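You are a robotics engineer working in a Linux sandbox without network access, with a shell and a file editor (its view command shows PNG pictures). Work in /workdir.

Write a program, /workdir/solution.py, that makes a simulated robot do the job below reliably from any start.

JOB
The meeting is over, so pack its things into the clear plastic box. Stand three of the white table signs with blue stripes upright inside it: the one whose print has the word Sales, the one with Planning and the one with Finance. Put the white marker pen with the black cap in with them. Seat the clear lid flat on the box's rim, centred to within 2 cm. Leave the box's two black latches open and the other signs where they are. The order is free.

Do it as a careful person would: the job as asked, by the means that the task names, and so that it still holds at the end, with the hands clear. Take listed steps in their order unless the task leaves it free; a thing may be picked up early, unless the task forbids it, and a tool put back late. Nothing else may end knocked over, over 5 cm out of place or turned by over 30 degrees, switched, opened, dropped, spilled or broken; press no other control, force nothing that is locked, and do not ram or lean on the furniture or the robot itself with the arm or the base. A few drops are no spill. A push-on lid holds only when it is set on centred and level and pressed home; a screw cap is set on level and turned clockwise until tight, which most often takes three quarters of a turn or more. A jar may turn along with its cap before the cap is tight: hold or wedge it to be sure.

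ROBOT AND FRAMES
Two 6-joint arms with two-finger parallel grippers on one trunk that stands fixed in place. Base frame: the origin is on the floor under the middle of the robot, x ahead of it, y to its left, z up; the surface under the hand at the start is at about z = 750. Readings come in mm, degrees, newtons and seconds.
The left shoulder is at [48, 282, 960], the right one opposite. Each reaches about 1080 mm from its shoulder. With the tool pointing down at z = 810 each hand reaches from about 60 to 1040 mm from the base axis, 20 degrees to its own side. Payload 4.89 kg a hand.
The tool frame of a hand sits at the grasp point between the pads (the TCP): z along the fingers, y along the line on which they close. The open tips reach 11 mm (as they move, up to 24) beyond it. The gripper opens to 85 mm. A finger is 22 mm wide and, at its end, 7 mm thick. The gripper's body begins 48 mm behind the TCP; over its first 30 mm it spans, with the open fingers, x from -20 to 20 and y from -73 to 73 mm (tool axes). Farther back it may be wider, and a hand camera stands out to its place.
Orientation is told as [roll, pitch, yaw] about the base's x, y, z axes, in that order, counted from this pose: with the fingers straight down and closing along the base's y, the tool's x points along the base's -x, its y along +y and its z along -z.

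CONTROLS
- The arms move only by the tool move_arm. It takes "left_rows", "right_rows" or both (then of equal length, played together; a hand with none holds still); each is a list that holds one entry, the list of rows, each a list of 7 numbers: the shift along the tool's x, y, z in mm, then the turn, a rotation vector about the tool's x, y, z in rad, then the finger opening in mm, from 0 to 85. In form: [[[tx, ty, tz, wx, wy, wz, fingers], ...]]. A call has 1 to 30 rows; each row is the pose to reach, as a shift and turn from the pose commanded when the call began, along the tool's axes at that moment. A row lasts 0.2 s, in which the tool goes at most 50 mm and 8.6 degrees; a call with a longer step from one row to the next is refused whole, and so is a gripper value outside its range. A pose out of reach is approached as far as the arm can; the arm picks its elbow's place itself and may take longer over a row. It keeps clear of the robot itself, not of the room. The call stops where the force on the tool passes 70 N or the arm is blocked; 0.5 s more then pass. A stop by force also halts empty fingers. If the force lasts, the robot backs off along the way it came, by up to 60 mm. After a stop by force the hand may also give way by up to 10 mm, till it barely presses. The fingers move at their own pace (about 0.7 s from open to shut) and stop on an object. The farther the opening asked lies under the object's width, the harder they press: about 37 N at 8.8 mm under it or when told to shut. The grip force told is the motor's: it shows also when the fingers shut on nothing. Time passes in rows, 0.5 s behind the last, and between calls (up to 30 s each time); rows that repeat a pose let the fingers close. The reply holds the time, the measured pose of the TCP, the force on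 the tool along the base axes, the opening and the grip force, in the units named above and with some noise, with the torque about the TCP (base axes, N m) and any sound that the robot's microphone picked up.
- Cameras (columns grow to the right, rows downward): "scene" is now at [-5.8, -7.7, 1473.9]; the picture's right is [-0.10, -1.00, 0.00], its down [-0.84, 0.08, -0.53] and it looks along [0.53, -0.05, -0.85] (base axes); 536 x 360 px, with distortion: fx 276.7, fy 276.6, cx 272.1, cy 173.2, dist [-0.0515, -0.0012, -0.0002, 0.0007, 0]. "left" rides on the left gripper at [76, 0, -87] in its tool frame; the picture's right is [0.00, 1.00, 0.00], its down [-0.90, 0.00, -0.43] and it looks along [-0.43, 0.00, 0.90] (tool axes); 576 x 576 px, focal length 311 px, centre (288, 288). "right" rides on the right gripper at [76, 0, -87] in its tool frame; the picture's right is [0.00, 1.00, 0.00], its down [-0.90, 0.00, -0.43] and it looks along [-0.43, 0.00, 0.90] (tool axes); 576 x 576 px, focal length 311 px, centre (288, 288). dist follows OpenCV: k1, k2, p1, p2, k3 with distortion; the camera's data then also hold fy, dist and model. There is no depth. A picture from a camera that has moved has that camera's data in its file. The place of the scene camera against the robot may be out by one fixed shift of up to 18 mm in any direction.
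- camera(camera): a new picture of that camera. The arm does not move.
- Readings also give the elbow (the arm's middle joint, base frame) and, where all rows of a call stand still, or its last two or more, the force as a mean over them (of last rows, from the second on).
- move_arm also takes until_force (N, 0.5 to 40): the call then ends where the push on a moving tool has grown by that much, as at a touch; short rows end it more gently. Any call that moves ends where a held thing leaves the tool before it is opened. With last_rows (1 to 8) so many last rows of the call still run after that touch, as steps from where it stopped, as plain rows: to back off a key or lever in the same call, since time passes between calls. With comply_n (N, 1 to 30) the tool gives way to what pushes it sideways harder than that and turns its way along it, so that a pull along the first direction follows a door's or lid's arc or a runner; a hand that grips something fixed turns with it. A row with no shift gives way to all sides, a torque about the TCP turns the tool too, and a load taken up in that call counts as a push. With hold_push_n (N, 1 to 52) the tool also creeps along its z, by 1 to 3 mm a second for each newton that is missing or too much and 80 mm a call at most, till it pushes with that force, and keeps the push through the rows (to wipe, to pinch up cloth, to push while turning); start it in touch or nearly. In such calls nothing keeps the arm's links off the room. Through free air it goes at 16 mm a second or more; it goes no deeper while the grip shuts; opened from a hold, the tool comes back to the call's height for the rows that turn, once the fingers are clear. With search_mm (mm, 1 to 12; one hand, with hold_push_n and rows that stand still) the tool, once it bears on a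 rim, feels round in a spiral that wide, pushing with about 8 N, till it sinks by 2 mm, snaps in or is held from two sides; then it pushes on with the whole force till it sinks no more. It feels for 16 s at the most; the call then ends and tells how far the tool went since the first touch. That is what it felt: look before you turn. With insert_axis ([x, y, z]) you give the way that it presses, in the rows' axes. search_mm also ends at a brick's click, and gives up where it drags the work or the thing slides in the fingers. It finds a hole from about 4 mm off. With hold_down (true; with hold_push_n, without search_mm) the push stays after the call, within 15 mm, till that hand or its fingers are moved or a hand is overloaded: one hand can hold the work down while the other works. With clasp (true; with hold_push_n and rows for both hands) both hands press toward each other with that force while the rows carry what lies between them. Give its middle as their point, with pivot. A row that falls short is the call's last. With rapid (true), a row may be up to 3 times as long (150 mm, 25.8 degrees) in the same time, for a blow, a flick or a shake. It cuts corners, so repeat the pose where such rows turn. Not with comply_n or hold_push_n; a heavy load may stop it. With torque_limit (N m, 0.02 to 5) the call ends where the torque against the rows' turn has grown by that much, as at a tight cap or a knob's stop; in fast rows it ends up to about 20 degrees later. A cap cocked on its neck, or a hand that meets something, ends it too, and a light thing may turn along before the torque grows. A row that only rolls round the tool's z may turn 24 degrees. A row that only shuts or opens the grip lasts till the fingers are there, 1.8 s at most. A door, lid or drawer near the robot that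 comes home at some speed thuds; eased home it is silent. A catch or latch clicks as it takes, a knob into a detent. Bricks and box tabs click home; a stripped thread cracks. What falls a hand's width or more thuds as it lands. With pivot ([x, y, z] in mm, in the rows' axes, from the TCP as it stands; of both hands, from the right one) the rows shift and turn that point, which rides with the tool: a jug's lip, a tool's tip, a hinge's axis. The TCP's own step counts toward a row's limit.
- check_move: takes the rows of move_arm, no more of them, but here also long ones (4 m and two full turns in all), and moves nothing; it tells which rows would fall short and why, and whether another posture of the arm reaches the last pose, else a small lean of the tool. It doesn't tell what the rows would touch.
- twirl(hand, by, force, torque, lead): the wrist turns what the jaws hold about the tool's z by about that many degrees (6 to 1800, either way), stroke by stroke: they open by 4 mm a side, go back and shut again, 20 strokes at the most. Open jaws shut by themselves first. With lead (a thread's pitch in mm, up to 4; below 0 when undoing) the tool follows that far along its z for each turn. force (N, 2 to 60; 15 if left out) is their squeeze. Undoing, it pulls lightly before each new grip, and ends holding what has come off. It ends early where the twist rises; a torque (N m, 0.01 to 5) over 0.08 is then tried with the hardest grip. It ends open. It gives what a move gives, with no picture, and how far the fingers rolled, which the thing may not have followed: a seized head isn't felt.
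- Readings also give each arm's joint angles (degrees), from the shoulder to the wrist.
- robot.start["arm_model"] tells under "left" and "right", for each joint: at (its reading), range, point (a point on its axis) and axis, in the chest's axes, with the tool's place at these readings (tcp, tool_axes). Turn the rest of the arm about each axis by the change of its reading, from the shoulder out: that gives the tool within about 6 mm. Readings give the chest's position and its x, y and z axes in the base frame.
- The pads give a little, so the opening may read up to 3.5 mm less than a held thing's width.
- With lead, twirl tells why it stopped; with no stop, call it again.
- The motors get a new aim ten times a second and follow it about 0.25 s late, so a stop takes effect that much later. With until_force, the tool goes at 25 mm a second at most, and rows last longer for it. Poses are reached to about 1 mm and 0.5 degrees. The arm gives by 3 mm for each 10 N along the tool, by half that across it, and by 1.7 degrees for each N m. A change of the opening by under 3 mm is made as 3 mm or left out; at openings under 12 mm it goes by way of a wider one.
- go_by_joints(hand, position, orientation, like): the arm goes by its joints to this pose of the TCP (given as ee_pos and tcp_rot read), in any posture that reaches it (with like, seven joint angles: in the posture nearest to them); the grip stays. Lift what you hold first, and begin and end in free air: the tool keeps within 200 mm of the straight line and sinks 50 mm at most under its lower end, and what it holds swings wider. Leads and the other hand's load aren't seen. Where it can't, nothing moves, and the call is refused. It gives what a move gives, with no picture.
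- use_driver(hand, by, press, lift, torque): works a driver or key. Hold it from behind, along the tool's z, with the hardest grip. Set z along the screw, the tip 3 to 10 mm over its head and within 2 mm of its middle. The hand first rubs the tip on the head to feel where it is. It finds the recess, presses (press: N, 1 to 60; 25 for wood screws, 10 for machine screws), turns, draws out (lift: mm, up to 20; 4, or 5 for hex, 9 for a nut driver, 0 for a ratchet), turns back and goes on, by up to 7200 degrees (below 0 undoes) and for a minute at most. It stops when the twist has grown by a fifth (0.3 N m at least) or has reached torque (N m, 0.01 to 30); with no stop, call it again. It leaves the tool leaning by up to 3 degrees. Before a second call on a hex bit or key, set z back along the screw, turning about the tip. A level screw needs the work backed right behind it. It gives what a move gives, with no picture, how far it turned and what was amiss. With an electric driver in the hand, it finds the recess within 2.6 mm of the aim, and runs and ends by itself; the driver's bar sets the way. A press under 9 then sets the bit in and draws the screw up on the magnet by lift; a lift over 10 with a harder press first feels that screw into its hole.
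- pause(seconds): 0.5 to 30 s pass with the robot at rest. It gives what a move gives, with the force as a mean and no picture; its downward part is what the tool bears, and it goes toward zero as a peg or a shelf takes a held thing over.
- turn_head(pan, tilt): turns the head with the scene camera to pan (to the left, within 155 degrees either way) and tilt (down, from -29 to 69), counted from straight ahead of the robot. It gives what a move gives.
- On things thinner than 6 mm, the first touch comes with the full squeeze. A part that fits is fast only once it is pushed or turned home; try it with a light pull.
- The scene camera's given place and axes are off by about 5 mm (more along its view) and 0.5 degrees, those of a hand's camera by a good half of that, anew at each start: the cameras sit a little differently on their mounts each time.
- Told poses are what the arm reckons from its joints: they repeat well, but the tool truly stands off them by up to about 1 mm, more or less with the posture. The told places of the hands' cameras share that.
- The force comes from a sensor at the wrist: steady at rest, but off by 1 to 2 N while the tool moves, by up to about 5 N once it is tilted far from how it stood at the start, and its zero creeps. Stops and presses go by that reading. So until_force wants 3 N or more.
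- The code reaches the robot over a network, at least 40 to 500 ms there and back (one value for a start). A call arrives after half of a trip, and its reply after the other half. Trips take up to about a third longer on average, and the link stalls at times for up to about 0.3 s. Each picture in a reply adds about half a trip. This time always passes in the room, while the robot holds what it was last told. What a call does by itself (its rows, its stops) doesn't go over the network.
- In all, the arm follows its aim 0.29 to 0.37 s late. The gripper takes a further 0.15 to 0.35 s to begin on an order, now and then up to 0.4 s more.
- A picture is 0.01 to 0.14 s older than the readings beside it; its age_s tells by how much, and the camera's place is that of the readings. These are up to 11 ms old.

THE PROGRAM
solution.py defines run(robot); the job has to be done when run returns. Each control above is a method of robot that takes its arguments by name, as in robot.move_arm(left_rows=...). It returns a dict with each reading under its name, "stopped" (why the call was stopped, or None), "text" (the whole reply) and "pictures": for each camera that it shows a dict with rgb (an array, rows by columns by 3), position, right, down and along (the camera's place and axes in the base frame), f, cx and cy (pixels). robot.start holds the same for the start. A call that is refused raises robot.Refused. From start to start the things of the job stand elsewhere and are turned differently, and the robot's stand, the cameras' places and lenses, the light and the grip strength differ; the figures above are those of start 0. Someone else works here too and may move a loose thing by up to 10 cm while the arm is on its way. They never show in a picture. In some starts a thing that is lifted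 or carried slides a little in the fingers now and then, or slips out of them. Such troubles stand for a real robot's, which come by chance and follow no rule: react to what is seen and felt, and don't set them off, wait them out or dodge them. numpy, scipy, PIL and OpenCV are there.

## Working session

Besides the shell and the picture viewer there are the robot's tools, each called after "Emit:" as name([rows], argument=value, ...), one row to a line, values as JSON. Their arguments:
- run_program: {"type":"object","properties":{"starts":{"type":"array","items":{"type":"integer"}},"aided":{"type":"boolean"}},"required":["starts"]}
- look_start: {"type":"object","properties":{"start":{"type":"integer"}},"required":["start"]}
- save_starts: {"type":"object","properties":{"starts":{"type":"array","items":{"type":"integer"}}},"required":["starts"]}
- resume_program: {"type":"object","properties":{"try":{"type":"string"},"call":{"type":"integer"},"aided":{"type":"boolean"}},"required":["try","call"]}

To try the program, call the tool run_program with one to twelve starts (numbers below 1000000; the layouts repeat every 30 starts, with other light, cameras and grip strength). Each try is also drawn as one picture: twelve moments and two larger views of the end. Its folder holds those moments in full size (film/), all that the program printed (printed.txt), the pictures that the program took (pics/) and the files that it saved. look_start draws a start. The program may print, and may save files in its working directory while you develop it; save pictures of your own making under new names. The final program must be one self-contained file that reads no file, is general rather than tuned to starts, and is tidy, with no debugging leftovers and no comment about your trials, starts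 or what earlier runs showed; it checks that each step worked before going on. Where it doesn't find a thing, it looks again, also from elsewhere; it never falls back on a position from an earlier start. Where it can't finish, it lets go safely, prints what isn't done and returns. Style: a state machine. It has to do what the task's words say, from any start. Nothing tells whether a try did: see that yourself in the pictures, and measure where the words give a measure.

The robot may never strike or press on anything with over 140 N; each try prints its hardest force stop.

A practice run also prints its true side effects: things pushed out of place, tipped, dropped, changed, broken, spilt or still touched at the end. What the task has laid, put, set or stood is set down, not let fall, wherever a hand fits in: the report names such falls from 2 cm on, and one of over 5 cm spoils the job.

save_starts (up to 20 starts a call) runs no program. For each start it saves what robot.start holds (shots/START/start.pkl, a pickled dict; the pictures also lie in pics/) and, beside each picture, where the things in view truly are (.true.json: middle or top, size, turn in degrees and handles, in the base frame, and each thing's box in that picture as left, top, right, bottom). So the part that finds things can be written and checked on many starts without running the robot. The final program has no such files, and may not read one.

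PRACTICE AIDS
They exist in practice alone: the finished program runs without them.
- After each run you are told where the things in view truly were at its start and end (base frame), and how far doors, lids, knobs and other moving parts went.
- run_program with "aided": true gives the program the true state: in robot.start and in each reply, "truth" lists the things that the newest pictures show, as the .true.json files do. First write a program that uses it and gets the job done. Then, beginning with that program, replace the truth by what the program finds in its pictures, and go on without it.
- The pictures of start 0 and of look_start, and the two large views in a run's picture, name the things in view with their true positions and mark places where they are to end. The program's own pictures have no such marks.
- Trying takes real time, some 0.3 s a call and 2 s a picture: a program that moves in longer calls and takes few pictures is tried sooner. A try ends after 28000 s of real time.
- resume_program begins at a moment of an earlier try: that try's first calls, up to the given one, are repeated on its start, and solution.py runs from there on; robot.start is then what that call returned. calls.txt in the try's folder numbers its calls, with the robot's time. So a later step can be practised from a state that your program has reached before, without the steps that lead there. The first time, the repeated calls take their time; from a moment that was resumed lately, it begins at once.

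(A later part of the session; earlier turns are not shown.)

```bash
cd /workdir; grep -v CHECK runs/017_start0/log.txt | cut -c1-260 | tail -n +22; grep -c CHECK runs/017_start0/log.txt
```

```text
#464-498 t288 cpu1.6 SURVEY box(666 313 750 h87 l0.0) lid(529 -211 750 h8 l0.0) pen(566 529 750 h-0 l0.0) screen(887 68 750 h90 l0.0) other sign(822 -175 750 h85 l0.0) Finance(386 31 751 h167 l0.4) Planning(562 -517 750 h40 l0.0) other sign(700 699 750 h104 l0
    sight #503 box ok str 0.93 share 1.00 moved 48.8  (664 264 750 h87 l0.0)
#498-503 t298 cpu0.6 INSPECT box (664 264 750 h87 l0.0) sure=1 lost=0 done=0 err [-1.1, 0.2, -2.0] yaw-0.2 truetilt 0 
    sight #506 pen ok str 0.36 share 1.00 moved 2.2  
#503-506 t302 cpu0.6 INSPECT pen (567 530 750 h-1 l0.0) sure=1 lost=0 done=0 err [0.3, -0.3, 0.5] yaw-0.9 truetilt 90 
#506-506 t302 cpu0.7 PLAN pen ('left', [567.0, 532.0, 778.0, -8.0, -0.0, -1.0], '', 'box', '(658 154 754 h177 l0.0)', 2) ->APPROACH
    sight #509 pen ok str 0.44 share 1.00 moved 1.8  
#506-511 t314 cpu0.3 APPROACH  ->TAKE
#511-513 t319 cpu0.0 TAKE  ->CARRY
    sight #516 box ok str 0.63 share 0.42 moved 0.8  
#513-516 t324 cpu0.4 CARRY  ->SET_DOWN
      #518 move_arm [658.0, 160.4, 781.3] w 18.7 F [0.6, -1.0, 0.2] stopped in row 18 (left hand): the force on the tool changed by as muc 
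#516-520 t341 cpu0.0 SET_DOWN  
    sight #523 box ok str 0.93 share 1.00 moved 0.4  
#520-523 t344 cpu0.7 INSPECT box (664 264 750 h87 l0.0) sure=1 lost=0 done=0 err [-1.3, -0.0, -2.0] yaw-0.2 truetilt 0 
    sight #526 pen ok str 0.71 share 1.00 moved 3.4  
#523-526 t348 cpu0.7 INSPECT pen (658 156 754 h-2 l0.0) sure=1 lost=0 done=1 err [0.4, -0.3, -0.5] yaw+1.0 truetilt 90 
    sight #529 Finance ok str 0.58 share 1.00 moved 1.2 leg 0.67 [0.66 0.63 0.92] 
#526-529 t352 cpu1.1 INSPECT Finance (386 31 751 h167 l0.4) sure=1 lost=0 done=0 err [0.7, -0.6, 0.1] yaw+0.1 truetilt 0 
#529-529 t352 cpu0.3 PLAN Finance ('left', [387.0, 32.0, 843.0, 0.0, -0.0, -193.0], '', 'box', '(666 299 754 h87 l0.0)', 2) ->APPROACH
    sight #532 Finance ok str 0.59 share 0.87 moved 2.6 leg 0.33 [0.71 0.68 0.79] 
#529-534 t370 cpu0.7 APPROACH  ->TAKE
#534-536 t376 cpu0.0 TAKE  ->CARRY
    sight #568 box ok str 0.80 share 0.71 moved 0.7  
#536-568 t390 cpu1.4 CARRY  ->SET_DOWN
      #570 move_arm [666.4, 299.0, 846.4] w 4.1 F [0.2, 0.2, -1.1] stopped in row 18 (left hand): the force on the tool changed by as muc 
#568-572 t407 cpu0.0 SET_DOWN  
    sight #575 box ok str 0.92 share 0.96 moved 0.6  
#572-575 t410 cpu0.7 INSPECT box (664 264 750 h87 l0.0) sure=1 lost=0 done=0 err [-0.7, 0.1, -2.0] yaw-0.2 truetilt 0 
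    sight #578 Finance ok str 0.72 share 1.00 moved 2.2 leg 0.69 [0.65 0.61 0.96] 
#575-578 t415 cpu1.0 INSPECT Finance (665 297 754 h86 l0.0) sure=1 lost=0 done=1 err [-0.7, -0.9, -0.5] yaw-0.6 truetilt 0 
    sight #583 Planning ok str 0.70 share 1.00 moved 0.3 leg 0.68 [0.76 0.95 0.65] 
#578-583 t423 cpu1.0 INSPECT Planning (562 -517 750 h40 l0.0) sure=1 lost=0 done=0 err [-0.2, -0.1, -0.5] yaw-0.2 truetilt 0 
#583-583 t423 cpu1.3 PLAN Planning ('right', [562.0, -517.0, 842.0, 0.0, -15.0, 40.0], '', 'box', '(602 303 754 h87 l0.0)', 2) ->APPROACH
    sight #586 Planning ok str 0.47 share 0.96 moved 3.2 leg 0.34 [0.72 0.75 0.64] 
#583-588 t438 cpu0.6 APPROACH  ->TAKE
#588-590 t444 cpu0.0 TAKE  ->CARRY
    sight #594 box ok str 0.83 share 0.56 moved 1.6  
#590-594 t453 cpu0.4 CARRY  ->SET_DOWN
      #596 move_arm [600.4, 303.7, 845.8] w 4.1 F [0.4, -1.2, 0.1] stopped in row 18 (right hand): the force on the tool changed by as mu 
#594-598 t470 cpu0.0 SET_DOWN  
    sight #603 box ok str 0.90 share 1.00 moved 0.8  
#598-603 t480 cpu0.7 INSPECT box (664 264 750 h87 l0.0) sure=1 lost=0 done=0 err [-0.8, 0.3, -2.0] yaw-0.3 truetilt 0 
    sight #606 Planning ok str 0.51 share 1.00 moved 2.2 leg 0.57 [0.71 0.95 0.69] 
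#603-606 t484 cpu1.0 INSPECT Planning (600 303 754 h87 l0.0) sure=1 lost=0 done=1 err [0.4, -0.6, -0.5] yaw-0.2 truetilt 0 
    sight #609 Sales ok str 0.76 share 1.00 moved 1.1 leg 0.69 [0.95 0.71 0.62] 
#606-609 t490 cpu1.1 INSPECT Sales (821 -175 752 h-95 l0.6) sure=1 lost=0 done=0 err [-2.0, -0.2, 1.5] yaw+0.3 truetilt 0 
#609-609 t490 cpu1.0 PLAN Sales ('left', [820.0, -173.0, 854.0, 10.0, -14.0, -97.0], '', 'box', '(730 295 754 h87 l0.0)', 4) ->APPROACH
    sight #612 Sales ok str 0.70 share 0.95 moved 0.6 leg 0.44 [0.94 0.68 0.63] 
#609-614 t506 cpu0.8 APPROACH  ->TAKE
#614-616 t513 cpu0.0 TAKE  ->CARRY
    sight #640 box ok str 0.69 share 0.70 moved 1.6  
#616-640 t524 cpu1.2 CARRY  ->SET_DOWN
      #642 move_arm [729.8, 298.2, 855.9] w 4.1 F [0.0, -0.9, -1.2] stopped in row 18 (left hand): the force on the tool changed by as muc 
#640-644 t541 cpu0.0 SET_DOWN  
    sight #647 box ok str 0.92 share 0.96 moved 0.7  
#644-647 t544 cpu0.6 INSPECT box (664 264 750 h87 l0.0) sure=1 lost=0 done=0 err [-1.0, 0.2, -2.0] yaw-0.2 truetilt 0 
    sight #650 Sales ok str 0.52 share 1.00 moved 2.1 leg 0.69 [0.95 0.7  0.65] 
#647-650 t548 cpu0.9 INSPECT Sales (728 294 754 h87 l0.0) sure=1 lost=0 done=1 err [-1.5, -1.7, -0.5] yaw-0.4 truetilt 0 
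    sight #655 lid ok str 0.86 share 0.97 moved 0.2  
#650-655 t557 cpu1.0 INSPECT lid (528 -211 750 h8 l0.0) sure=1 lost=0 done=0 err [-1.5, -0.6, 0.0] yaw+0.2 truetilt 0 
#655-655 t557 cpu0.1 PLAN lid ('right', [509.0, -71.0, 776.0, -12.0, -0.0, 8.0], '', 'box', '(664 264 881 h87 l0.0)', 2) ->APPROACH
    sight #658 lid ok str 0.81 share 0.53 moved 0.6  
      #661 move_arm [506.3, -71.5, 777.1] w 42.0 F [-0.3, 0.8, 1.6] stopped in row 11 (right hand): the force on the tool changed by as mu 
#655-662 t573 cpu0.5 APPROACH  ->TAKE
#662-664 t579 cpu0.0 TAKE  ->CARRY
    sight #667 box ok str 0.52 share 0.68 moved 1.8  
#664-667 t584 cpu0.3 CARRY  ->SET_DOWN
      #669 move_arm [527.8, 272.7, 929.6] w 28.3 F [-0.1, 0.4, -1.1] stopped in row 13 (right hand): the force on the tool changed by as mu 
      #672 move_arm [528.6, 269.4, 926.4] w 28.3 F [0.3, 0.4, 1.6] stopped in row 2 (right hand): the force on the tool changed by as muc 
      #675 move_arm [522.6, 271.8, 913.0] w 28.3 F [-3.0, 0.4, 0.8] stopped in row 9 (right hand): the force on the tool changed by as muc 
    hooked at [-1.0, -0.3, 6.1, 1.0, 0.0, -0.2]
#667-677 t606 cpu0.0 SET_DOWN  
    sight #682 box ok str 0.54 share 1.00 moved 3.8  
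#677-682 t616 cpu0.7 INSPECT box (662 266 750 h86 l0.0) sure=1 lost=0 done=0 err [-0.6, 0.6, -2.0] yaw-0.6 truetilt 0 
    sight #685 lid ok str 0.80 share 1.00 moved 3.6  
#682-685 t619 cpu0.9 INSPECT lid (664 267 881 h86 l0.0) sure=1 lost=0 done=1 err [-0.8, 0.6, 0.0] yaw+0.4 truetilt 0 
PRINT All is packed and the lid is seated.
#685-687 t624 cpu0.0 FINISH  ->DONE
446
```

```bash
cd /workdir; cat src/p3_plan.py; cat dev/trace.py build.sh
```

```text
# ---------------------------------------------------------------- planning

MARGIN = 7.0
CARRY_HEIGHT = {"sign": DESK + BOX_RIM + 45, "pen": DESK + BOX_RIM + 45, "lid": DESK + BOX_RIM + 80}
HELD_WIDTH = {"sign": 4.0, "pen": 2 * PEN_RADIUS, "lid": RIDGE_WIDTH}
LOOK_HEIGHT = DESK + 175
SIGHT = np.array([0.0, -0.26, 0.9656])
OPACITY = {"sign": 25, "pen": 0, "lid": 4, "box": 6, "screen": 40, "shelf": 40, "stand": 40}
LID_ROLL = 12.0
RIGHTING_TILT = 26.0


@dataclass
class Grip:
    """A way to take a thing. Both frames are the tool's in the thing's: as the fingers shut, and when lifted."""
    cost: float
    opening: float
    reach: np.ndarray
    hold: np.ndarray
    by_foot: bool = False


def sign_grips():
    """Pinches of the top edge and, for a sign that has fallen over, of the foot."""
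    for along, flip, pitch in itertools.product(
            (0, -30, 30, -60, 60, -80, 80), (0, 180), (0, -15, 15, -30, 30, -42, 42)):
        hand, cost = turn("z", flip) @ turn("y", pitch) @ DOWN, abs(along) / 12 + abs(pitch) / 8
        for roll in (0, -10, 10, -18, 18, -26, 26, -33, 33):
            edge, pads = shift(along, 0, SIGN_TOP - 15), hand @ shift(z=-10 if roll else 0)
            yield Grip(cost + abs(roll) / 2.2, 34.0, edge @ turn("x", roll) @ pads, edge @ pads)
        for side in (-1, 1) if abs(pitch) <= 15 else ():
            tip = 14 - 11 * np.sin(np.radians(abs(pitch)))
            foot = shift(along, side * (SIGN_FOOT - tip), 2) @ turn("x", -90 * side) @ hand @ shift(z=-tip_reach(4))
            yield Grip(cost + 12, 24.0, foot, foot, by_foot=True)


def pen_grips():
    """Grips across the pen, with the fingertips just clear of what it lies on."""
    for along, flip, pitch, roll in itertools.product(
            (0, -18, 18, -36, 36, -50, 50), (0, 180), (0, -15, 15, -30, 30, -45, 45), (0, -8, 8, -14, 14, -19, 19)):
        hand = turn("x", roll) @ turn("z", flip) @ turn("y", pitch) @ DOWN
        corners = [(x, y, 0) for x in (-11, 11) for y in (-23, 23)]
        beyond = (PEN_RADIUS - 1.0 + apply(hand, corners)[:, 2].min()) / -hand[2, 2]
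        tool = shift(along, 0, PEN_RADIUS) @ hand @ shift(z=beyond - tip_reach(2 * PEN_RADIUS))
        yield Grip(abs(along) / 9 + abs(pitch) / 7 + abs(roll) / 2.5, 34.0, tool, tool)


def lid_grips():
    """Pinches of the ridge round the lid. The outer finger reaches lower, so that the lid does not droop."""
    for side, flip, along in itertools.product((0, 90, 180, 270), (0, 180), (0, -30, 30, -60, 60)):
        edge = LID_HALF[0 if side % 180 else 1] - RIDGE_WIDTH / 2
        tool = shift(along, edge, 11) @ turn("x", -LID_ROLL) @ DOWN
        inner_tip = apply(tool, [0, -RIDGE_WIDTH / 2 - 1, tip_reach(RIDGE_WIDTH)])[2]
        tool = turn("z", side) @ tool @ shift(z=(inner_tip - LID_PANEL) / -tool[2, 2]) @ turn("z", flip)
        yield Grip(abs(along) / 3 + (25 if side % 180 else 0), 42.0, tool, tool)


GRIPS = {"sign": list(sign_grips()), "pen": list(pen_grips()), "lid": list(lid_grips())}


@dataclass
class Plan:
    """How one arm takes a thing and where it sets it down."""
    arm: Arm
    thing: Thing
    grip: Grip
    grasp: np.ndarray
    hover: np.ndarray = None
    exit: list = None
    goal: np.ndarray = None
    setting: np.ndarray = None


def riding(frames, points):
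    return points @ frames[:, :3, :3].transpose(0, 2, 1) + frames[:, None, :3, 3]


def least_gap(points, radii, things):
    """For each row of balls, their least distance from the things."""
    distance = np.full(points.shape[0] * points.shape[1], 500.0)
    for thing in things:
        distance = np.minimum(distance, thing.distance(points.reshape(-1, 3)))
    return (distance.reshape(points.shape[:2]) - radii).min(1)


def tightness(room):
    return 0.7 * np.maximum(0.0, 16 - room)


class Planner:
    """Chooses grips, places and ways that keep an arm and its load clear while the other arm is parked."""

    def __init__(self, arms, things):
        self.arms, self.things = arms, things
        self.partner_body = {arm: spatial.KDTree(other.parked_body()) for arm, other in zip(arms, arms[::-1])}

    def obstacles(self, target=None):
        return [thing for thing in self.things if thing is not target and not thing.lost]

    def clearance(self, arm, poses, opening, target=None, hold=None):
        """Free room at each pose, far below zero out of reach.

        The fingers may touch the target; with a hold, the target rides along with the hand.
        """
        frames = frames_of(np.atleast_2d(poses))
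        lower, upper, reached, _ = arm.links(frames)
        room = np.full(len(frames), -1000.0)
        if not reached.any():
            return room
        frames, lower, upper = frames[reached], lower[reached], upper[reached]
        others = self.obstacles(target)
        hand, fingers = hand_balls(opening, arm.mount[:3, 3]), finger_balls(opening)
        palms, tips = riding(frames, hand[:, :3]), riding(frames, fingers[:, :3])
        above_tips = fingers[:, 2] < fingers[:, 2].max() - 1
        gaps = [least_gap(palms, hand[:, 3], self.obstacles() if hold is None else others),
                least_gap(tips[:, above_tips], fingers[above_tips, 3], others),
                least_gap(lower, LINK_RADIUS, others),
                (palms[..., 2] - hand[:, 3]).min(1) - DESK,
                (tips[..., 2] - fingers[:, 3]).min(1) - DESK + 20,
                lower[..., 2].min(1) - LINK_RADIUS - DESK]
        body = [palms[:, hand[:, 3] > 15], lower]
        if hold is not None:
            load = BALLS[target.kind]
            points = riding(frames @ inverse(hold), load[:, :3])
            gaps.append(least_gap(points, load[:, 3], others))
            gaps.append(np.linalg.norm(points[:, ::3, None] - upper[:, None], axis=3).min((1, 2)) - LINK_RADIUS - 30)
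            body.append(points[:, ::3])
        gaps.append(self.partner_body[arm].query(np.concatenate(body, 1))[0].min(1) - 2 * LINK_RADIUS - 25)
        room[reached] = np.minimum.reduce(gaps)
        return room

    def path_room(self, arm, waypoints, opening, target=None, hold=None):
        return self.clearance(arm, sample_path(waypoints, 12, 4), opening, target, hold).min()

    def routes(self, arm, start, goal, opening, target=None, hold=None):
        """The free ways from the start to the goal as lists of waypoints, the shortest first."""
        ends = self.clearance(arm, [start, goal], opening, target, hold)
        if ends[1] < -2:
            return
        wanted = min(20.0, ends[1] - 2, max(ends[0], -20) - 2)
        ways = [[goal]]
        for height in max(start[2], goal[2]) + np.array([0, 50, 110, 190]):
            up, over = at_height(start, height), at_height(goal, height)
            ways.append([up, over, goal])
            for back in (70, 170):
                ways.append([moved(up, x=-back), moved(over, x=-back), moved(goal, x=-back), goal])
                ways.append([moved(start, x=-back), moved(up, x=-back), over, goal])
            for x in (480, 600):
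                ways.append([up, np.r_[x, arm.side * 220, height, (start[3:] + goal[3:]) / 2], over, goal])
        for way in ways:
            if self.path_room(arm, [start, *way], opening, target, hold) >= wanted:
                yield way

    def looks(self, thing, distance, slant):
        """Arms and free poses whose camera sees the thing's face at about this slant, the best first."""
        points = thing.middle + np.outer([-0.4, 0, 0.4], thing.frame[:3, 0]) * EXTENTS[thing.kind]
        face = thing.frame[:3, 1 if thing.kind == "sign" else 2]
        sights = []
        for bearing, elevation in itertools.product(np.arange(0, 360, 22.5) + heading(thing.frame), range(42, 83, 8)):
            toward = (turn("z", bearing) @ turn("y", -elevation))[:3, 0]
            eye = thing.middle + distance * toward
            rays = (eye + (points - eye) * np.linspace(0.1, 0.9, 30)[:, None, None]).reshape(-1, 3)
            hidden = sum(OPACITY[other.kind] * np.mean((other.distance(rays) < 5).reshape(30, -1).any(0))
                         for other in self.obstacles(thing))
            stale = sum(15 * max(0, 1 - np.linalg.norm(eye - old) / (0.9 * distance)) for old in thing.eyes)
            cost = (abs(np.degrees(np.arccos(abs(toward @ face))) - slant) / 4 + max(0, 50 - elevation) / 6
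                    + 3 * abs(toward @ thing.frame[:3, 0]) + hidden + stale)
            sights.append((cost, bearing, eye, toward))
        sights.sort(key=lambda sight: sight[0])
        options = []
        for arm in self.arms:
            costs, poses = [], []
            for (cost, bearing, eye, toward), spin in itertools.product(sights[:48], range(0, 360, 45)):
                frame = turn("z", bearing + spin) @ DOWN
                line = frame[:3, :3] @ arm.mount[:3, :3] @ SIGHT
                axis = np.cross(toward, line)
                angle = np.arctan2(np.linalg.norm(axis), -toward @ line)
                frame[:3, :3] = Rotation.from_rotvec(axis / np.sinc(angle / np.pi)).as_matrix() @ frame[:3, :3]
                frame[:3, 3] = eye - frame[:3, :3] @ arm.mount[:3, 3]
                costs.append(cost + np.degrees(angle) / 12)
                poses.append(pose_of(frame))
            for cost, pose, room in zip(costs, poses, self.clearance(arm, poses, OPEN)):
                if room >= 25 and pose[2] >= LOOK_HEIGHT:
                    pose = arm.unwound(pose)
                    travel = np.linalg.norm(pose[:3] - arm.aim[:3]) / 250 + abs(pose[5] - arm.aim[5]) / 60
                    options.append((cost + travel, arm, pose))
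        return [option[1:] for option in sorted(options, key=lambda option: option[0])]

    def free_places(self, thing, screen):
        """Costs and frames of roomy places on the desk at which the thing could be put down."""
        frames = np.array([screen.frame @ standing(x, y, yaw, 0) for x in range(-660, 500, 60)
                           for y in range(150, 560, 50) for yaw in range(0, 180, 30)])
        points = riding(frames, BALLS[thing.kind][::2, :3])
        level = apply(inverse(screen.frame), points)[..., :2]
        room = np.minimum(least_gap(points + [0, 0, 5], 0, self.obstacles(thing)),
                          np.minimum(level - DESK_LOW, DESK_HIGH - level).min((1, 2)))
        costs = np.linalg.norm(frames[:, :2, 3] - thing.place[:2], axis=1) / 100 + np.maximum(0, 90 - room) / 8
        return [(costs[k], frames[k]) for k in np.argsort(costs) if room[k] >= 30][:250]

    def settings(self, arm, thing, grip, goals):
        """Cost, goal and hand's pose for each free way to set the held thing down, the best first."""
        attitudes = [np.eye(4)]
        if grip.by_foot:
            attitudes = [tipped(np.sign(grip.hold[1, 3]) * RIGHTING_TILT)]
        elif thing.kind == "pen":
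            attitudes = [shift(z=PEN_RADIUS) @ turn("x", roll) @ shift(z=-PEN_RADIUS) for roll in range(-27, 28, 9)]
        options = []
        for (cost, goal), flip, attitude in itertools.product(goals, (0, 180), attitudes):
            tool = goal @ turn("z", flip) @ attitude @ grip.hold
            slant = abs(np.degrees(np.arcsin(tool[2, 1]))) if thing.kind == "pen" else 0
            if slant < 20:
                options.append((cost + slant / 5, goal, pose_of(tool)))
        if not options:
            return []
        poses = np.array([pose for _, _, pose in options])
        rises = np.array([CARRY_HEIGHT[thing.kind] - goal[2, 3] for _, goal, _ in options])
        low = moved(poses, z=30 if thing.kind == "lid" else 0)
        room = self.clearance(arm, low, grip.opening - 4, thing, grip.hold)
        for part in (0.5, 1.0):
            free = room >= MARGIN - 2
            if free.any():
                raised = poses[free] + np.outer(part * rises[free], [0, 0, 1, 0, 0, 0])
                room[free] = np.minimum(room[free], self.clearance(arm, raised, grip.opening - 4, thing, grip.hold))
        found = [(cost + tightness(free), goal, pose) for (cost, goal, pose), free in zip(options, room)
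                 if free >= MARGIN - 2]
        return sorted(found, key=lambda option: option[0])

    def carries(self, arm, thing, hold, start, goal, setting):
        """The free ways that bring the held thing over its goal."""
        top = arm.unwound(moved(setting, z=CARRY_HEIGHT[thing.kind] - goal[2, 3]))
        return self.routes(arm, start, top, HELD_WIDTH[thing.kind], thing, hold)

    def transfer(self, thing, goals, by_foot=False):
        """The cheapest plan that takes the thing to one of the goals, or None."""
        grips = [grip for grip in GRIPS[thing.kind] if grip.by_foot == by_foot]
        frames = thing.frame @ np.array([grip.reach for grip in grips])
        poses = np.array([pose_of(frame) for frame in frames])
        costs = np.array([grip.cost for grip in grips])
        for miss in thing.misses:
            costs += 10 * np.maximum(0, 1 - np.linalg.norm(np.c_[poses[:, :3] - miss[:3],
                                                                 wrap(poses[:, 3:] - miss[3:])], axis=1) / 30)
        ranked = []
        for arm in self.arms:
            room = self.clearance(arm, poses, grips[0].opening, thing)
            total = costs + tightness(room) + np.linalg.norm(thing.place[:2] - arm.base[:2]) / 150
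            ranked += [(total[k], k, arm) for k in np.flatnonzero((room >= MARGIN) & (frames[:, 2, 2] < -0.3))]
        best, best_cost, cheapest_goal = None, np.inf, min((cost for cost, _ in goals), default=np.inf)
        for cost, k, arm in sorted(ranked, key=lambda entry: entry[0])[:40 if len(goals) > 50 else 400]:
            if cost + cheapest_goal >= best_cost:
                break
            settings = [s for s in self.settings(arm, thing, grips[k], goals) if cost + s[0] < best_cost]
            plan = Plan(arm, thing, grips[k], arm.unwound(poses[k]))
            if settings and self.add_approach(plan) and self.add_exit(plan):
                for extra, goal, setting in settings[:3]:
                    if next(self.carries(arm, thing, plan.grip.hold, plan.exit[-1], goal, setting), None):
                        plan.goal, plan.setting, best, best_cost = goal, setting, plan, cost + extra - 1.5
                        break
        return best

    def add_approach(self, plan):
        """Find a pose over the thing from which the open hand can go straight to it."""
        slanted = backed(plan.grasp, min(110 / -frames_of(plan.grasp)[2, 2], 170))
        for hover in (slanted, moved(plan.grasp, z=110)):
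            if self.path_room(plan.arm, [hover, plan.grasp], plan.grip.opening, plan.thing) >= MARGIN - 1:
                plan.hover = hover
                return True
        return False

    def add_exit(self, plan):
        """Find a way to bring the gripped thing up to carrying height, straight up if there is room."""
        thing, grasp = plan.thing, plan.grasp
        level = pose_of(thing.frame @ plan.grip.hold)
        level[5] = grasp[5] + wrap(level[5] - grasp[5])
        rise = max(CARRY_HEIGHT[thing.kind] - thing.points()[:, 2].min(), 45)
        ways = [[moved(level, z=25), moved(level, z=rise)]]
        for distance, bearing in itertools.product((35, 70, 110), np.radians((180, 140, 220, 90, 270, 0))):
            x, y = distance * np.cos(bearing), distance * np.sin(bearing)
            ways.append([moved(grasp, x / 6, y / 6, 8), moved(grasp, x / 2, y / 2, 24),
                         moved(level, x, y, 26), moved(level, x, y, rise)])
        held = HELD_WIDTH[thing.kind], thing, plan.grip.hold
        first = self.clearance(plan.arm, grasp, *held)[0]
        most = min(first, 0) - 3
        for way in ways:
            room = self.clearance(plan.arm, sample_path([grasp, *way], 10, 4), *held)
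            if room.min() >= min(first - 1, 10) and room[len(room) // 2:].min() >= 10:
                plan.exit = way
                break
            if room.min() > most and room[-1] >= MARGIN:
                plan.exit, most = way, room.min()
        return plan.exit is not None


# ======== development trace (not part of the final program)
import time,builtins,traceback,pickle
def log(*a):
    with open('log.txt','a') as f: builtins.print(*a,file=f)
def print(*a): log('PRINT',*a); builtins.print(*a)
def fr(F): return '(%.0f %.0f %.0f h%.0f l%.1f)'%(*F[:3,3],heading(F),lean(F))
class Spy:
    def __init__(s,robot):
        s.r=robot; s.start=robot.start; s.Refused=robot.Refused; s.n=0; s.truth=robot.start.get('truth',[]); s.t=0; s.prev={}
    def __getattr__(s,name):
        def f(**kw):
            r=getattr(s.r,name)(**kw); s.n+=1; s.t=r.get('time_s') or s.t
            if 'truth' in r: s.truth=r['truth']
            ex={k:r[k] for k in r if k not in s.start and 'joints allow' not in k and 'mean force' not in k and k!='taken' and 'stopped in' not in k}
            if name=='check_move':
                if 'every row is in reach' not in r['text']: log('      CHECK',r['text'][:200].replace('\n',' '))
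            elif r['stopped'] or ex:
                h='left' if 'left_rows' in kw else 'right'
                log('      #%d'%s.n,name,np.round(r[h+'_ee_pos'],1).tolist(),'w',r[h+'_gripper_width'],'F',r[h+'_ft_force'],(r['stopped'] or '')[:70],ex or '')
            return r
        return f
NAMES={'sign':'table sign','pen':'marker pen','lid':'clear box lid','box':'clear storage box'}
def versus(job,th):
    c=[t for t in job.link.robot.truth if t['name']==NAMES.get(th.kind)]
    if not c: return ''
    m=th.middle if th.kind!='pen' else apply(th.frame,[-9,0,9.5])
    t=min(c,key=lambda t:np.linalg.norm(t['centre']-m))
    yaw=t['yaw']+(90 if th.kind=='pen' else 0)
    return 'err %s yaw%+.1f truetilt %s'%(np.round(m-t['centre'],1).tolist(),wrap(heading(th.frame)-yaw,180),t['tilt'])
def traced(name):
    inner=getattr(Job,name)
    def f(self):
        t0=time.process_time(); sp=self.link.robot; n0=sp.n
        try: out=inner(self)
        except Setback: log('#%d-%d t%.0f'%(n0,sp.n,sp.t),name.upper(),self.subject and self.subject.name,'-> setback'); raise
        th=self.subject; more=''
        if name=='survey': more=' '.join('%s%s'%(t.name or '?',fr(t.frame)) for t in self.things if not t.lost and t.kind not in('stand','shelf'))+' lens '+str([a.lens_steps.round(2).tolist() for a in self.arms])
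        elif name in('inspect','search'): more='%s %s sure=%d lost=%d done=%d %s'%(th.name,fr(th.frame),th.sure,th.lost,self.done(th),versus(self,th))
        elif name=='plan': p=self.transfer; more='%s %s'%(th.name,p and (p.arm.name,p.grasp.round().tolist(),'foot' if p.grip.by_foot else '','box' if self.into_box else 'DESK',fr(p.goal),len(p.exit)))
        elif name=='choose': return out
        log('#%d-%d t%.0f cpu%.1f'%(n0,sp.n,sp.t,time.process_time()-t0),name.upper(),more,'' if out is State.CHOOSE else '->'+out.name)
        return out
    setattr(Job,name,f)
for _s in State:
    if _s is not State.DONE: traced(_s.name.lower())
_sight=Job.sight
def sight(self,thing,view,radius=110):
    r=_sight(self,thing,view,radius); o=r or thing
    log('    sight #%d'%self.link.robot.n,thing.name,'ok' if r else 'NO','str %.2f share %.2f'%(strength([view],o),view.shares(o).mean()),'moved %.1f'%displacement(o,thing),('leg %.2f %s'%(view.legibility(o),np.round(list(word_scores(view,o).values()),2)) if thing.kind=='sign' else ''),fr(o.frame) if displacement(o,thing)>5 else '')
    return r
Job.sight=sight
_hook=Job.hook_lid
def hook(self):
    _hook(self); log('    hooked at',(self.arm.pose-self.transfer.setting).round(1).tolist())
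Job.hook_lid=hook
def run(robot):
    job=Job(Spy(robot))
    try: job.run()
    except Exception: log(traceback.format_exc()); builtins.print('CRASH',traceback.format_exc()[-600:])
    pickle.dump({a.name:(a.mount,a.lens_steps,a.lens_error) for a in job.arms},open('lens.pkl','wb'))
#!/bin/bash
cd /workdir
cat src/p1_geom.py src/p2_arm.py src/p4_view.py src/p5_read.py src/p3_plan.py src/p6_job.py "$@" > solution.py
python -c "import solution"
```

```bash
cd /workdir; cat src/p6_job.py
```

```text
# ---------------------------------------------------------------- the job

WORKSPACE = (150, 950, -900, 850)
SURVEY_HEIGHT = DESK + 440
# x, y, pitch and yaw of the hand
SURVEY = {"left": [(330, 320, -5, 0), (520, 500, -10, -90), (660, 380, 20, 0), (600, 200, -25, 0), (520, 130, -10, 90)],
          "right": [(330, -380, -5, 0), (520, -520, -10, 90), (660, -400, 20, 0), (600, -330, -25, 0),
                    (520, -200, -10, -90)]}
SURVEY_SHIFTS = [(0, 0, 0), (60, 80, 25), (-40, -80, -25), (40, -40, 40), (-30, 50, -40)]
# distance and slant of a close look
CLOSE_LOOK = {"sign": (290, 50), "pen": (300, 10), "lid": (400, 10), "box": (430, 10)}
SIGN_SPACING = 64.0
MAX_TRIES, MAX_SEARCHES, MAX_SETBACKS, MAX_STEPS = 12, 3, 30, 600


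class State(enum.Enum):
    START = enum.auto()
    SURVEY = enum.auto()
    CHOOSE = enum.auto()
    INSPECT = enum.auto()
    SEARCH = enum.auto()
    PLAN = enum.auto()
    APPROACH = enum.auto()
    TAKE = enum.auto()
    CARRY = enum.auto()
    SET_DOWN = enum.auto()
    RECOVER = enum.auto()
    FINISH = enum.auto()
    DONE = enum.auto()


class Job:
    """The state machine. Each state is the method of its name, and returns the next state."""

    def __init__(self, robot):
        self.link = Link(robot)
        self.arms = [Arm(self.link, "left"), Arm(self.link, "right")]
        self.box, self.lid, self.pen, self.screen = (
            Thing(kind, np.eye(4), kind, lost=True, searches=MAX_SEARCHES) for kind in ("box", "lid", "pen", "screen"))
        self.things = [self.box, self.lid, self.pen, self.screen, Thing("stand", standing(0, 0, 0))]
        self.planner = Planner(self.arms, self.things)
        self.arm = self.arms[0]     # the one that may be away from its parking pose
        self.subject = None         # the thing that is being dealt with
        self.just_seen = None
        self.transfer = None
        self.into_box = True
        self.way_out = []
        self.surveys = self.setbacks = 0

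    def run(self):
        state = State.START
        for step in itertools.count():
            if state is not State.FINISH and (step > MAX_STEPS or self.setbacks > MAX_SETBACKS):
                state = State.FINISH
            try:
                state = getattr(self, state.name.lower())()
            except Setback as setback:
                print("Setback:", setback)
                self.setbacks += 1
                state = State.RECOVER
            if state is State.DONE:
                return

    # ---- what is known

    @property
    def signs(self):
        return [thing for thing in self.things if thing.kind == "sign"]

    @property
    def contents(self):
        """What has to go into the box, as far as it has been found."""
        return [self.pen] + [sign for sign in self.signs if sign.name in WORDS]

    def in_box(self, thing):
        points = apply(inverse(self.box.frame), thing.points())
        return bool((np.abs(points[:, :2]) < MOUTH_HALF).all() and points[:, 2].max() < BOX_RIM - 10)

    def done(self, thing):
        if self.box.lost or thing.lost or not (thing.placed and thing.sure):
            return False
        local = inverse(self.box.frame) @ thing.frame
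        if thing is self.lid:
            return bool(np.hypot(*local[:2, 3]) < 8 and abs(local[2, 3] - LID_SEAT) < 4 and lean(local) < 1.5)
        return self.in_box(thing) and (thing is self.pen or lean(local) < 5)

    def undone(self):
        packed = [thing.name for thing in self.contents if self.done(thing)]
        left = [f"the {word} sign is not standing in the box" for word in WORDS if word not in packed]
        left += ["the pen is not in the box"] * (self.pen.name not in packed)
        return left + ["the lid is not seated on the box"] * (not self.done(self.lid))

    def goals(self, thing):
        """Costs and frames of the places at which the thing should end."""
        if not self.into_box:
            return self.planner.free_places(thing, self.screen)
        if thing is self.lid:
            return [(0, self.box.frame @ shift(z=LID_SEAT))]
        floor = self.box.frame @ shift(z=BOX_FLOOR)
        if thing is self.pen:
            return [(abs(across) / 10, floor @ standing(end * 110, across, 90, 0))
                    for end in (-1, 1) for across in (0, -20, 20)]
        return [(abs(abs(along) - 35) / 8, floor @ shift(along, slot * SIGN_SPACING))
                for along in (-35, 35, -45, 45, -20, 20, 0) for slot in (-1, 0, 1)]

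    def update(self, thing, frame):
        """Take over a newly seen frame. What stands in the box goes along with it."""
        if thing is self.box and not thing.lost:
            far = displacement(thing, Thing("box", frame)) > 8
            frame = frame @ turn("z", 180 * round((heading(thing.frame) - heading(frame)) / 180))
            for other in self.contents + [self.lid]:
                if far and other.placed and apart(other.frame, thing.frame) < RIM_HALF[0]:
                    other.frame, other.sure = frame @ inverse(thing.frame) @ other.frame, False
        thing.frame, thing.lost = frame, False

    def known_like(self, thing):
        return [other for other in self.planner.obstacles(thing) if other.kind == thing.kind and other.name]

    def sight(self, thing, view, radius=110):
        """The thing as the view shows it near its last place, or None."""
        found = spot([view], thing.kind, [attitude(thing.frame)], around(thing, radius), self.known_like(thing))
        same = Thing(thing.kind, thing.frame)
        settle([view], same)
        best = max(found + [same], key=lambda other: support([view], other) + 0.03 * (other is same))
        return best if strength([view], best) >= PROOF[thing.kind] else None

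    # ---- moves

    def drive(self, arm, goal):
        for way in self.planner.routes(arm, arm.aim, arm.unwound(goal), max(arm.opening, arm.width)):
            if arm.reaches(way):
                arm.follow(way)
                return True
        return False

    def travel(self, arm, goal, opening=OPEN):
        """Bring the empty hand to the goal, the other arm being parked first. False if there is no way."""
        if arm is not self.arm:
            if not self.drive(self.arm, self.arm.park):
                return False
            self.arm = arm
        arm.opening = opening
        return self.drive(arm, goal)

    def look(self, thing, distance, slant):
        for arm, pose in self.planner.looks(thing, distance, slant)[:12]:
            if self.travel(arm, pose):
                return View(arm.picture(), arm)
        return None

    def let_go(self):
        """Lower what the hand holds until it rests on something, and open the fingers."""
        arm = self.arm
        start = arm.aim
        arm.feel(at_height(start, DESK + 15))
        arm.load.lost, arm.load.views, arm.load = True, [], None
        arm.grip(self.transfer.grip.opening)
        arm.follow([start], 25)

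    # ---- states

    def start(self):
        for arm in self.arms:
            arm.follow([arm.park])
        return State.SURVEY

    def survey(self):
        """Look over the whole desk with both hands' cameras, for all that is still missing."""
        dx, dy, spin = SURVEY_SHIFTS[self.surveys]
        self.surveys += 1
        views, pads = [], []
        for arm in self.arms:
            pictures, mounts = [], []
            for x, y, pitch, yaw in SURVEY[arm.name]:
                if self.travel(arm, np.array([x + dx, y + dy, SURVEY_HEIGHT, 0, pitch, yaw + spin])):
                    pictures.append(arm.picture())
                    mounts.append(inverse(arm.frame) @ camera_frame(pictures[-1]))
            if pictures and not arm.lens_steps.any():
                arm.mount = np.mean(mounts, 0)
                pads.append(calibrate(arm, pictures))
            views += [View(picture, arm) for picture in pictures]
        if not views:
            raise Setback("no picture of the desk could be taken")
        if self.screen.lost:
            screen = spot(views, "screen", [shift(z=DESK)], (650, 1050, -200, 250))[0]
            if support(views, screen) < PROOF["screen"]:
                return State.CHOOSE
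            self.update(self.screen, screen.frame)
            self.things.append(Thing("shelf", screen.frame @ shift(*SHELF_PLACE)))
        for thing in [self.box, self.lid] + self.contents:
            if thing.lost:
                self.rediscover(thing, views, WORKSPACE)
        if len(self.contents) <= len(WORDS):
            found = spot(views, "sign", [shift(z=DESK)], WORKSPACE, self.signs, 9)
            self.things += [sign for sign in found if support(views, sign) > 0.25]
        if len(pads) == len(self.arms):
            plain = [thing for thing in [self.box, self.lid, *self.signs]
                     if not thing.lost and strength(views, thing) > 0.3]
            fit(sightings(views, plain) + pads, plain, (1.5, 0), arms=self.arms)
        return State.CHOOSE

    def rediscover(self, thing, views, region):
        """Take the likeliest place of a lost thing from the views. A close look has to confirm it."""
        found = []
        for rests in fallen_rests(thing.kind) if thing.tries else [[shift(z=DESK)]]:
            found += spot(views, thing.kind, rests, region, self.known_like(thing), 3)
            found = [other for other in found if all(displacement(other, ghost) > 15 for ghost in thing.ghosts)]
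            if any(strength(views, other) > 1.3 * PROOF[thing.kind] for other in found):
                break
        best = max(found, key=lambda other: support(views, other), default=None)
        if best and support(views, best) > PROOF[thing.kind]:
            self.update(thing, best.frame)
            thing.sure = False

    def choose(self):
        """Decide what to do next: find, confirm, or move something."""
        can_survey = self.surveys < len(SURVEY_SHIFTS)
        if self.screen.lost:
            return State.SURVEY if can_survey else State.FINISH
        active = [thing for thing in [self.box, self.lid] + self.contents if thing.tries < MAX_TRIES]
        for self.subject in active:
            if self.subject.lost and self.subject.searches < MAX_SEARCHES:
                return State.SEARCH
        for self.subject in sorted(self.signs, key=lambda sign: -sign.place[1]):
            if not self.subject.name:
                return State.INSPECT
        if can_survey and (len(self.contents) <= len(WORDS) or any(thing.lost for thing in active)):
            return State.SURVEY
        if self.box.lost or self.box not in active:
            return State.FINISH
        active = [thing for thing in active if not thing.lost]
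        for self.subject in active:
            if not self.subject.sure and (self.subject is self.box or self.subject.placed or self.subject.ghostly):
                return State.INSPECT
        todo = [thing for thing in self.contents if thing in active and not self.done(thing)]
        if todo:
            covered = self.lid in active and apart(self.lid.frame, self.box.frame) < 300
            first = min(todo, key=lambda thing: (thing is not self.pen, not self.in_box(thing), thing.tries))
            self.subject = self.lid if covered and self.lid.place[2] > DESK + 30 else first
        elif self.lid in active and self.undone() == ["the lid is not seated on the box"]:
            self.subject = self.lid
        else:
            return State.FINISH
        return State.PLAN if self.subject is self.just_seen else State.INSPECT

    def inspect(self):
        """Take a close look at the subject to confirm and refine its place, and read it if it is a new sign."""
        thing, self.just_seen = self.subject, None
        for _ in range(2):
            view = self.look(thing, *CLOSE_LOOK[thing.kind])
            if view is None:
                break
            thing.eyes.append(view.eye)
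            seen = self.sight(thing, view)
            if seen is None:
                continue
            self.update(thing, seen.frame)
            if not thing.name:
                scores = word_scores(view, thing)
                word = max(scores, key=scores.get)
                if scores[word] >= WORD_PROOF and word not in [sign.name for sign in self.signs]:
                    thing.name = word
                elif view.legibility(thing) > 0.5 and view.shares(thing).min() > 0.95:
                    thing.name = "other sign"
                else:
                    continue
            thing.sure, thing.ghostly, thing.eyes, thing.views, self.just_seen = True, False, [], [], thing
            return State.CHOOSE
        if thing.name:
            thing.ghosts.append(Thing(thing.kind, thing.frame))
            thing.lost, thing.tries = True, thing.tries + 1
        elif view is None or seen:
            thing.name = "other sign"
        else:
            self.things.remove(thing)
        return State.CHOOSE

    def search(self):
        """Look for a lost thing round the place where it was last, from new sides each time."""
        thing = self.subject
        thing.searches += 1
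        area = Thing("pen", standing(*thing.place[:2], 0, DESK + 40), eyes=thing.eyes)
        for _ in range(3):
            view = self.look(area, 450, 28)
            if view:
                thing.eyes.append(view.eye)
                thing.views.append(view)
        if thing.views:
            self.rediscover(thing, thing.views, around(thing, 300))
            thing.ghostly, thing.eyes = True, thing.eyes if thing.lost else []
        return State.CHOOSE

    def plan(self):
        """Choose arm, grip and goal. What cannot go straight into the box is first put on a free part of the desk."""
        thing, self.just_seen = self.subject, None
        thing.tries += 1
        ready = thing is not self.lid or all(self.done(other) for other in self.contents)
        ways = [(True, False)] * ready + [(False, True)] * (thing.kind == "sign") + [(False, False)]
        for self.into_box, by_foot in ways:
            self.transfer = self.planner.transfer(thing, self.goals(thing), by_foot)
            if self.transfer:
                return State.APPROACH
        thing.tries += MAX_TRIES // 4
        return State.CHOOSE

    def approach(self):
        """Go over the thing, see that it is still there, and bring the open fingers round it."""
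        plan, thing = self.transfer, self.subject
        arm, peek = plan.arm, plan.hover
        thing.misses.append(plan.grasp)
        if thing.kind == "sign":
            poses = [moved(plan.hover, *(side * thing.frame[:2, 1])) for side in (0, -75, 75)]
            poses = [pose for pose in poses if self.planner.path_room(arm, [plan.hover, pose], 40) >= MARGIN] or [peek]
            peek = max(poses, key=lambda pose: min(0.0016, legibility(apply(frames_of(pose), arm.mount[:3, 3]), thing)))
        if not self.travel(arm, peek, plan.grip.opening):
            return State.CHOOSE
        view = View(arm.picture(), arm)
        seen = self.sight(thing, view)
        if displacement(seen, thing) > 8 if seen else not thing.shy:
            thing.shy = True
            thing.misses.pop()
            self.update(thing, seen.frame if seen else thing.frame)
            return State.CHOOSE
        arm.follow([plan.hover], 25)
        self.way_out = [plan.hover]
        up = thing.frame[:3, 2] if thing is self.lid else -frames_of(plan.grasp)[:3, 2]
        if thing is self.lid:
            touched = arm.feel(moved(plan.grasp, *(14 * up)), 5) or arm.feel(moved(plan.grasp, *(-12 * up)), 3, 1.5)
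        else:
            touched = arm.feel(plan.grasp, 5)
        if touched:
            if (arm.aim[:3] - plan.grasp[:3]) @ up > (3.5 if thing is self.lid else 8):
                raise Setback(f"the fingers met something before they were round the {thing.name}")
            arm.play(np.array([moved(arm.aim, *(3.2 * up))] * 2))
        return State.TAKE

    def take(self):
        """Shut the fingers, check the grip and lift."""
        plan, thing, arm = self.transfer, self.subject, self.arm
        arm.grip(0)
        if not -2.5 < arm.width - HELD_WIDTH[thing.kind] < 3:
            arm.grip(plan.grip.opening)
            raise Setback(f"the fingers did not close on the {thing.name}")
        thing.misses, thing.ghosts, thing.searches = [], [], 0
        thing.sure = thing.placed = thing.shy = False
        arm.load, arm.load_width, self.way_out = thing, arm.width, plan.exit[-1:]
        arm.follow(plan.exit, 20, 4)
        self.way_out = []
        return State.CARRY

    def carry(self):
        """Bring the thing over its goal, and see that the box is still there."""
        plan, thing, arm = self.transfer, self.subject, self.arm
        ways = ((goal, setting, way)
                for _, goal, setting in self.planner.settings(arm, thing, plan.grip, self.goals(thing))[:12]
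                for way in self.planner.carries(arm, thing, plan.grip.hold, arm.aim, goal, setting)
                if arm.reaches(way))
        plan.goal, setting, way = next(ways, (None, None, None))
        if way is None:
            raise Setback(f"there is no free way for the {thing.name}")
        arm.follow(way, 24, 5)
        plan.setting = arm.unwound(setting)
        if self.into_box:
            view = View(arm.picture(), arm)
            seen = self.sight(self.box, view)
            if seen and displacement(seen, self.box) > 8 and support([view], seen) > support([view], self.box) + 0.08:
                self.update(self.box, seen.frame)
                return State.CARRY
        return State.SET_DOWN

    def set_down(self):
        """Lower the thing until it rests, let go and draw back."""
        plan, thing, arm = self.transfer, self.subject, self.arm
        self.way_out = [arm.aim]
        if thing is self.lid and self.into_box:
            self.hook_lid()
        else:
            arm.feel(moved(plan.setting, z=-12))
        if arm.aim[2] - plan.setting[2] > 35:
            raise Setback(f"the {thing.name} met something above its place")
        arm.load = None
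        thing.frame, thing.placed, thing.ghostly = plan.goal, True, False
        self.box.sure = self.box.sure and not self.into_box
        if plan.grip.by_foot:
            arm.grip(12)
            arm.follow([backed(arm.aim, 25)], 4)
            arm.follow([backed(arm.aim, 25)], 15)
            self.way_out = [moved(arm.aim, z=170)]
        else:
            arm.grip(plan.grip.opening - 4)
        arm.follow(self.way_out, 25)
        self.way_out = []
        return State.CHOOSE

    def hook_lid(self):
        """Drop the far skirt of the lid over the rim, draw it back against it, and lower the near side."""
        plan, arm = self.transfer, self.arm
        tool = frames_of(plan.setting)
        far = plan.goal[:3, 3] - tool[:3, 3]
        axes = plan.goal @ turn("z", 90 * round((np.degrees(np.arctan2(far[1], far[0])) - heading(plan.goal)) / 90))
        axes[:3, 3] = tool[:3, 3]

        def pose(ahead, aside, up, tilt):
            frame = axes @ shift(ahead, aside, up) @ turn("y", tilt) @ inverse(axes) @ tool
            return arm.unwound(pose_of(frame))

        arm.follow([pose(5, 0, 70, 5)], 10, 2)
        arm.feel(pose(5, 0, 18, 5), 6)
        for ahead, aside in ((5, 5), (5, -5), (5, 0), (-4, 0), (-1, 0)):
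            arm.feel(pose(ahead, aside, 18, 5), 8, 3)
        if not arm.feel(pose(0, 0, 2, 0.5), 6, 2):
            arm.feel(pose(0, 0, -6, 0), 5, 1.5)

    def recover(self):
        """Get clear after a setback, and doubt all that lies near the hand."""
        arm, self.just_seen = self.arm, None
        for thing in [self.box, self.lid] + self.contents:
            if apart(thing.frame, arm.frame) < 200 + EXTENTS[thing.kind]:
                thing.sure = False
        if arm.load is not None and not arm.holding:
            thing, arm.load = arm.load, None
            thing.frame, thing.lost = arm.frame @ inverse(self.transfer.grip.hold), True
            thing.eyes, thing.views = [], []
            self.link.call("pause", seconds=1.5)
        way, self.way_out = self.way_out, []
        arm.follow(way or [moved(arm.aim, z=30)], 20)
        if arm.load is None:
            return State.CHOOSE
        if self.into_box:
            self.into_box = False
            return State.CARRY
        self.let_go()
        return State.CHOOSE

    def finish(self):
        """Put down what is still held, take the hands clear, and say what is not done."""
        try:
            if self.arm.holding:
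                self.let_go()
            self.arm.load = None
            if not self.drive(self.arm, self.arm.park):
                self.arm.follow([at_height(self.arm.aim, SURVEY_HEIGHT)], 20)
        except Setback as setback:
            print("The hand could not be parked:", setback)
        left = self.undone()
        print("Not done: " + "; ".join(left) + "." if left else "All is packed and the lid is seated.")
        return State.DONE


def run(robot):
    Job(robot).run()
```

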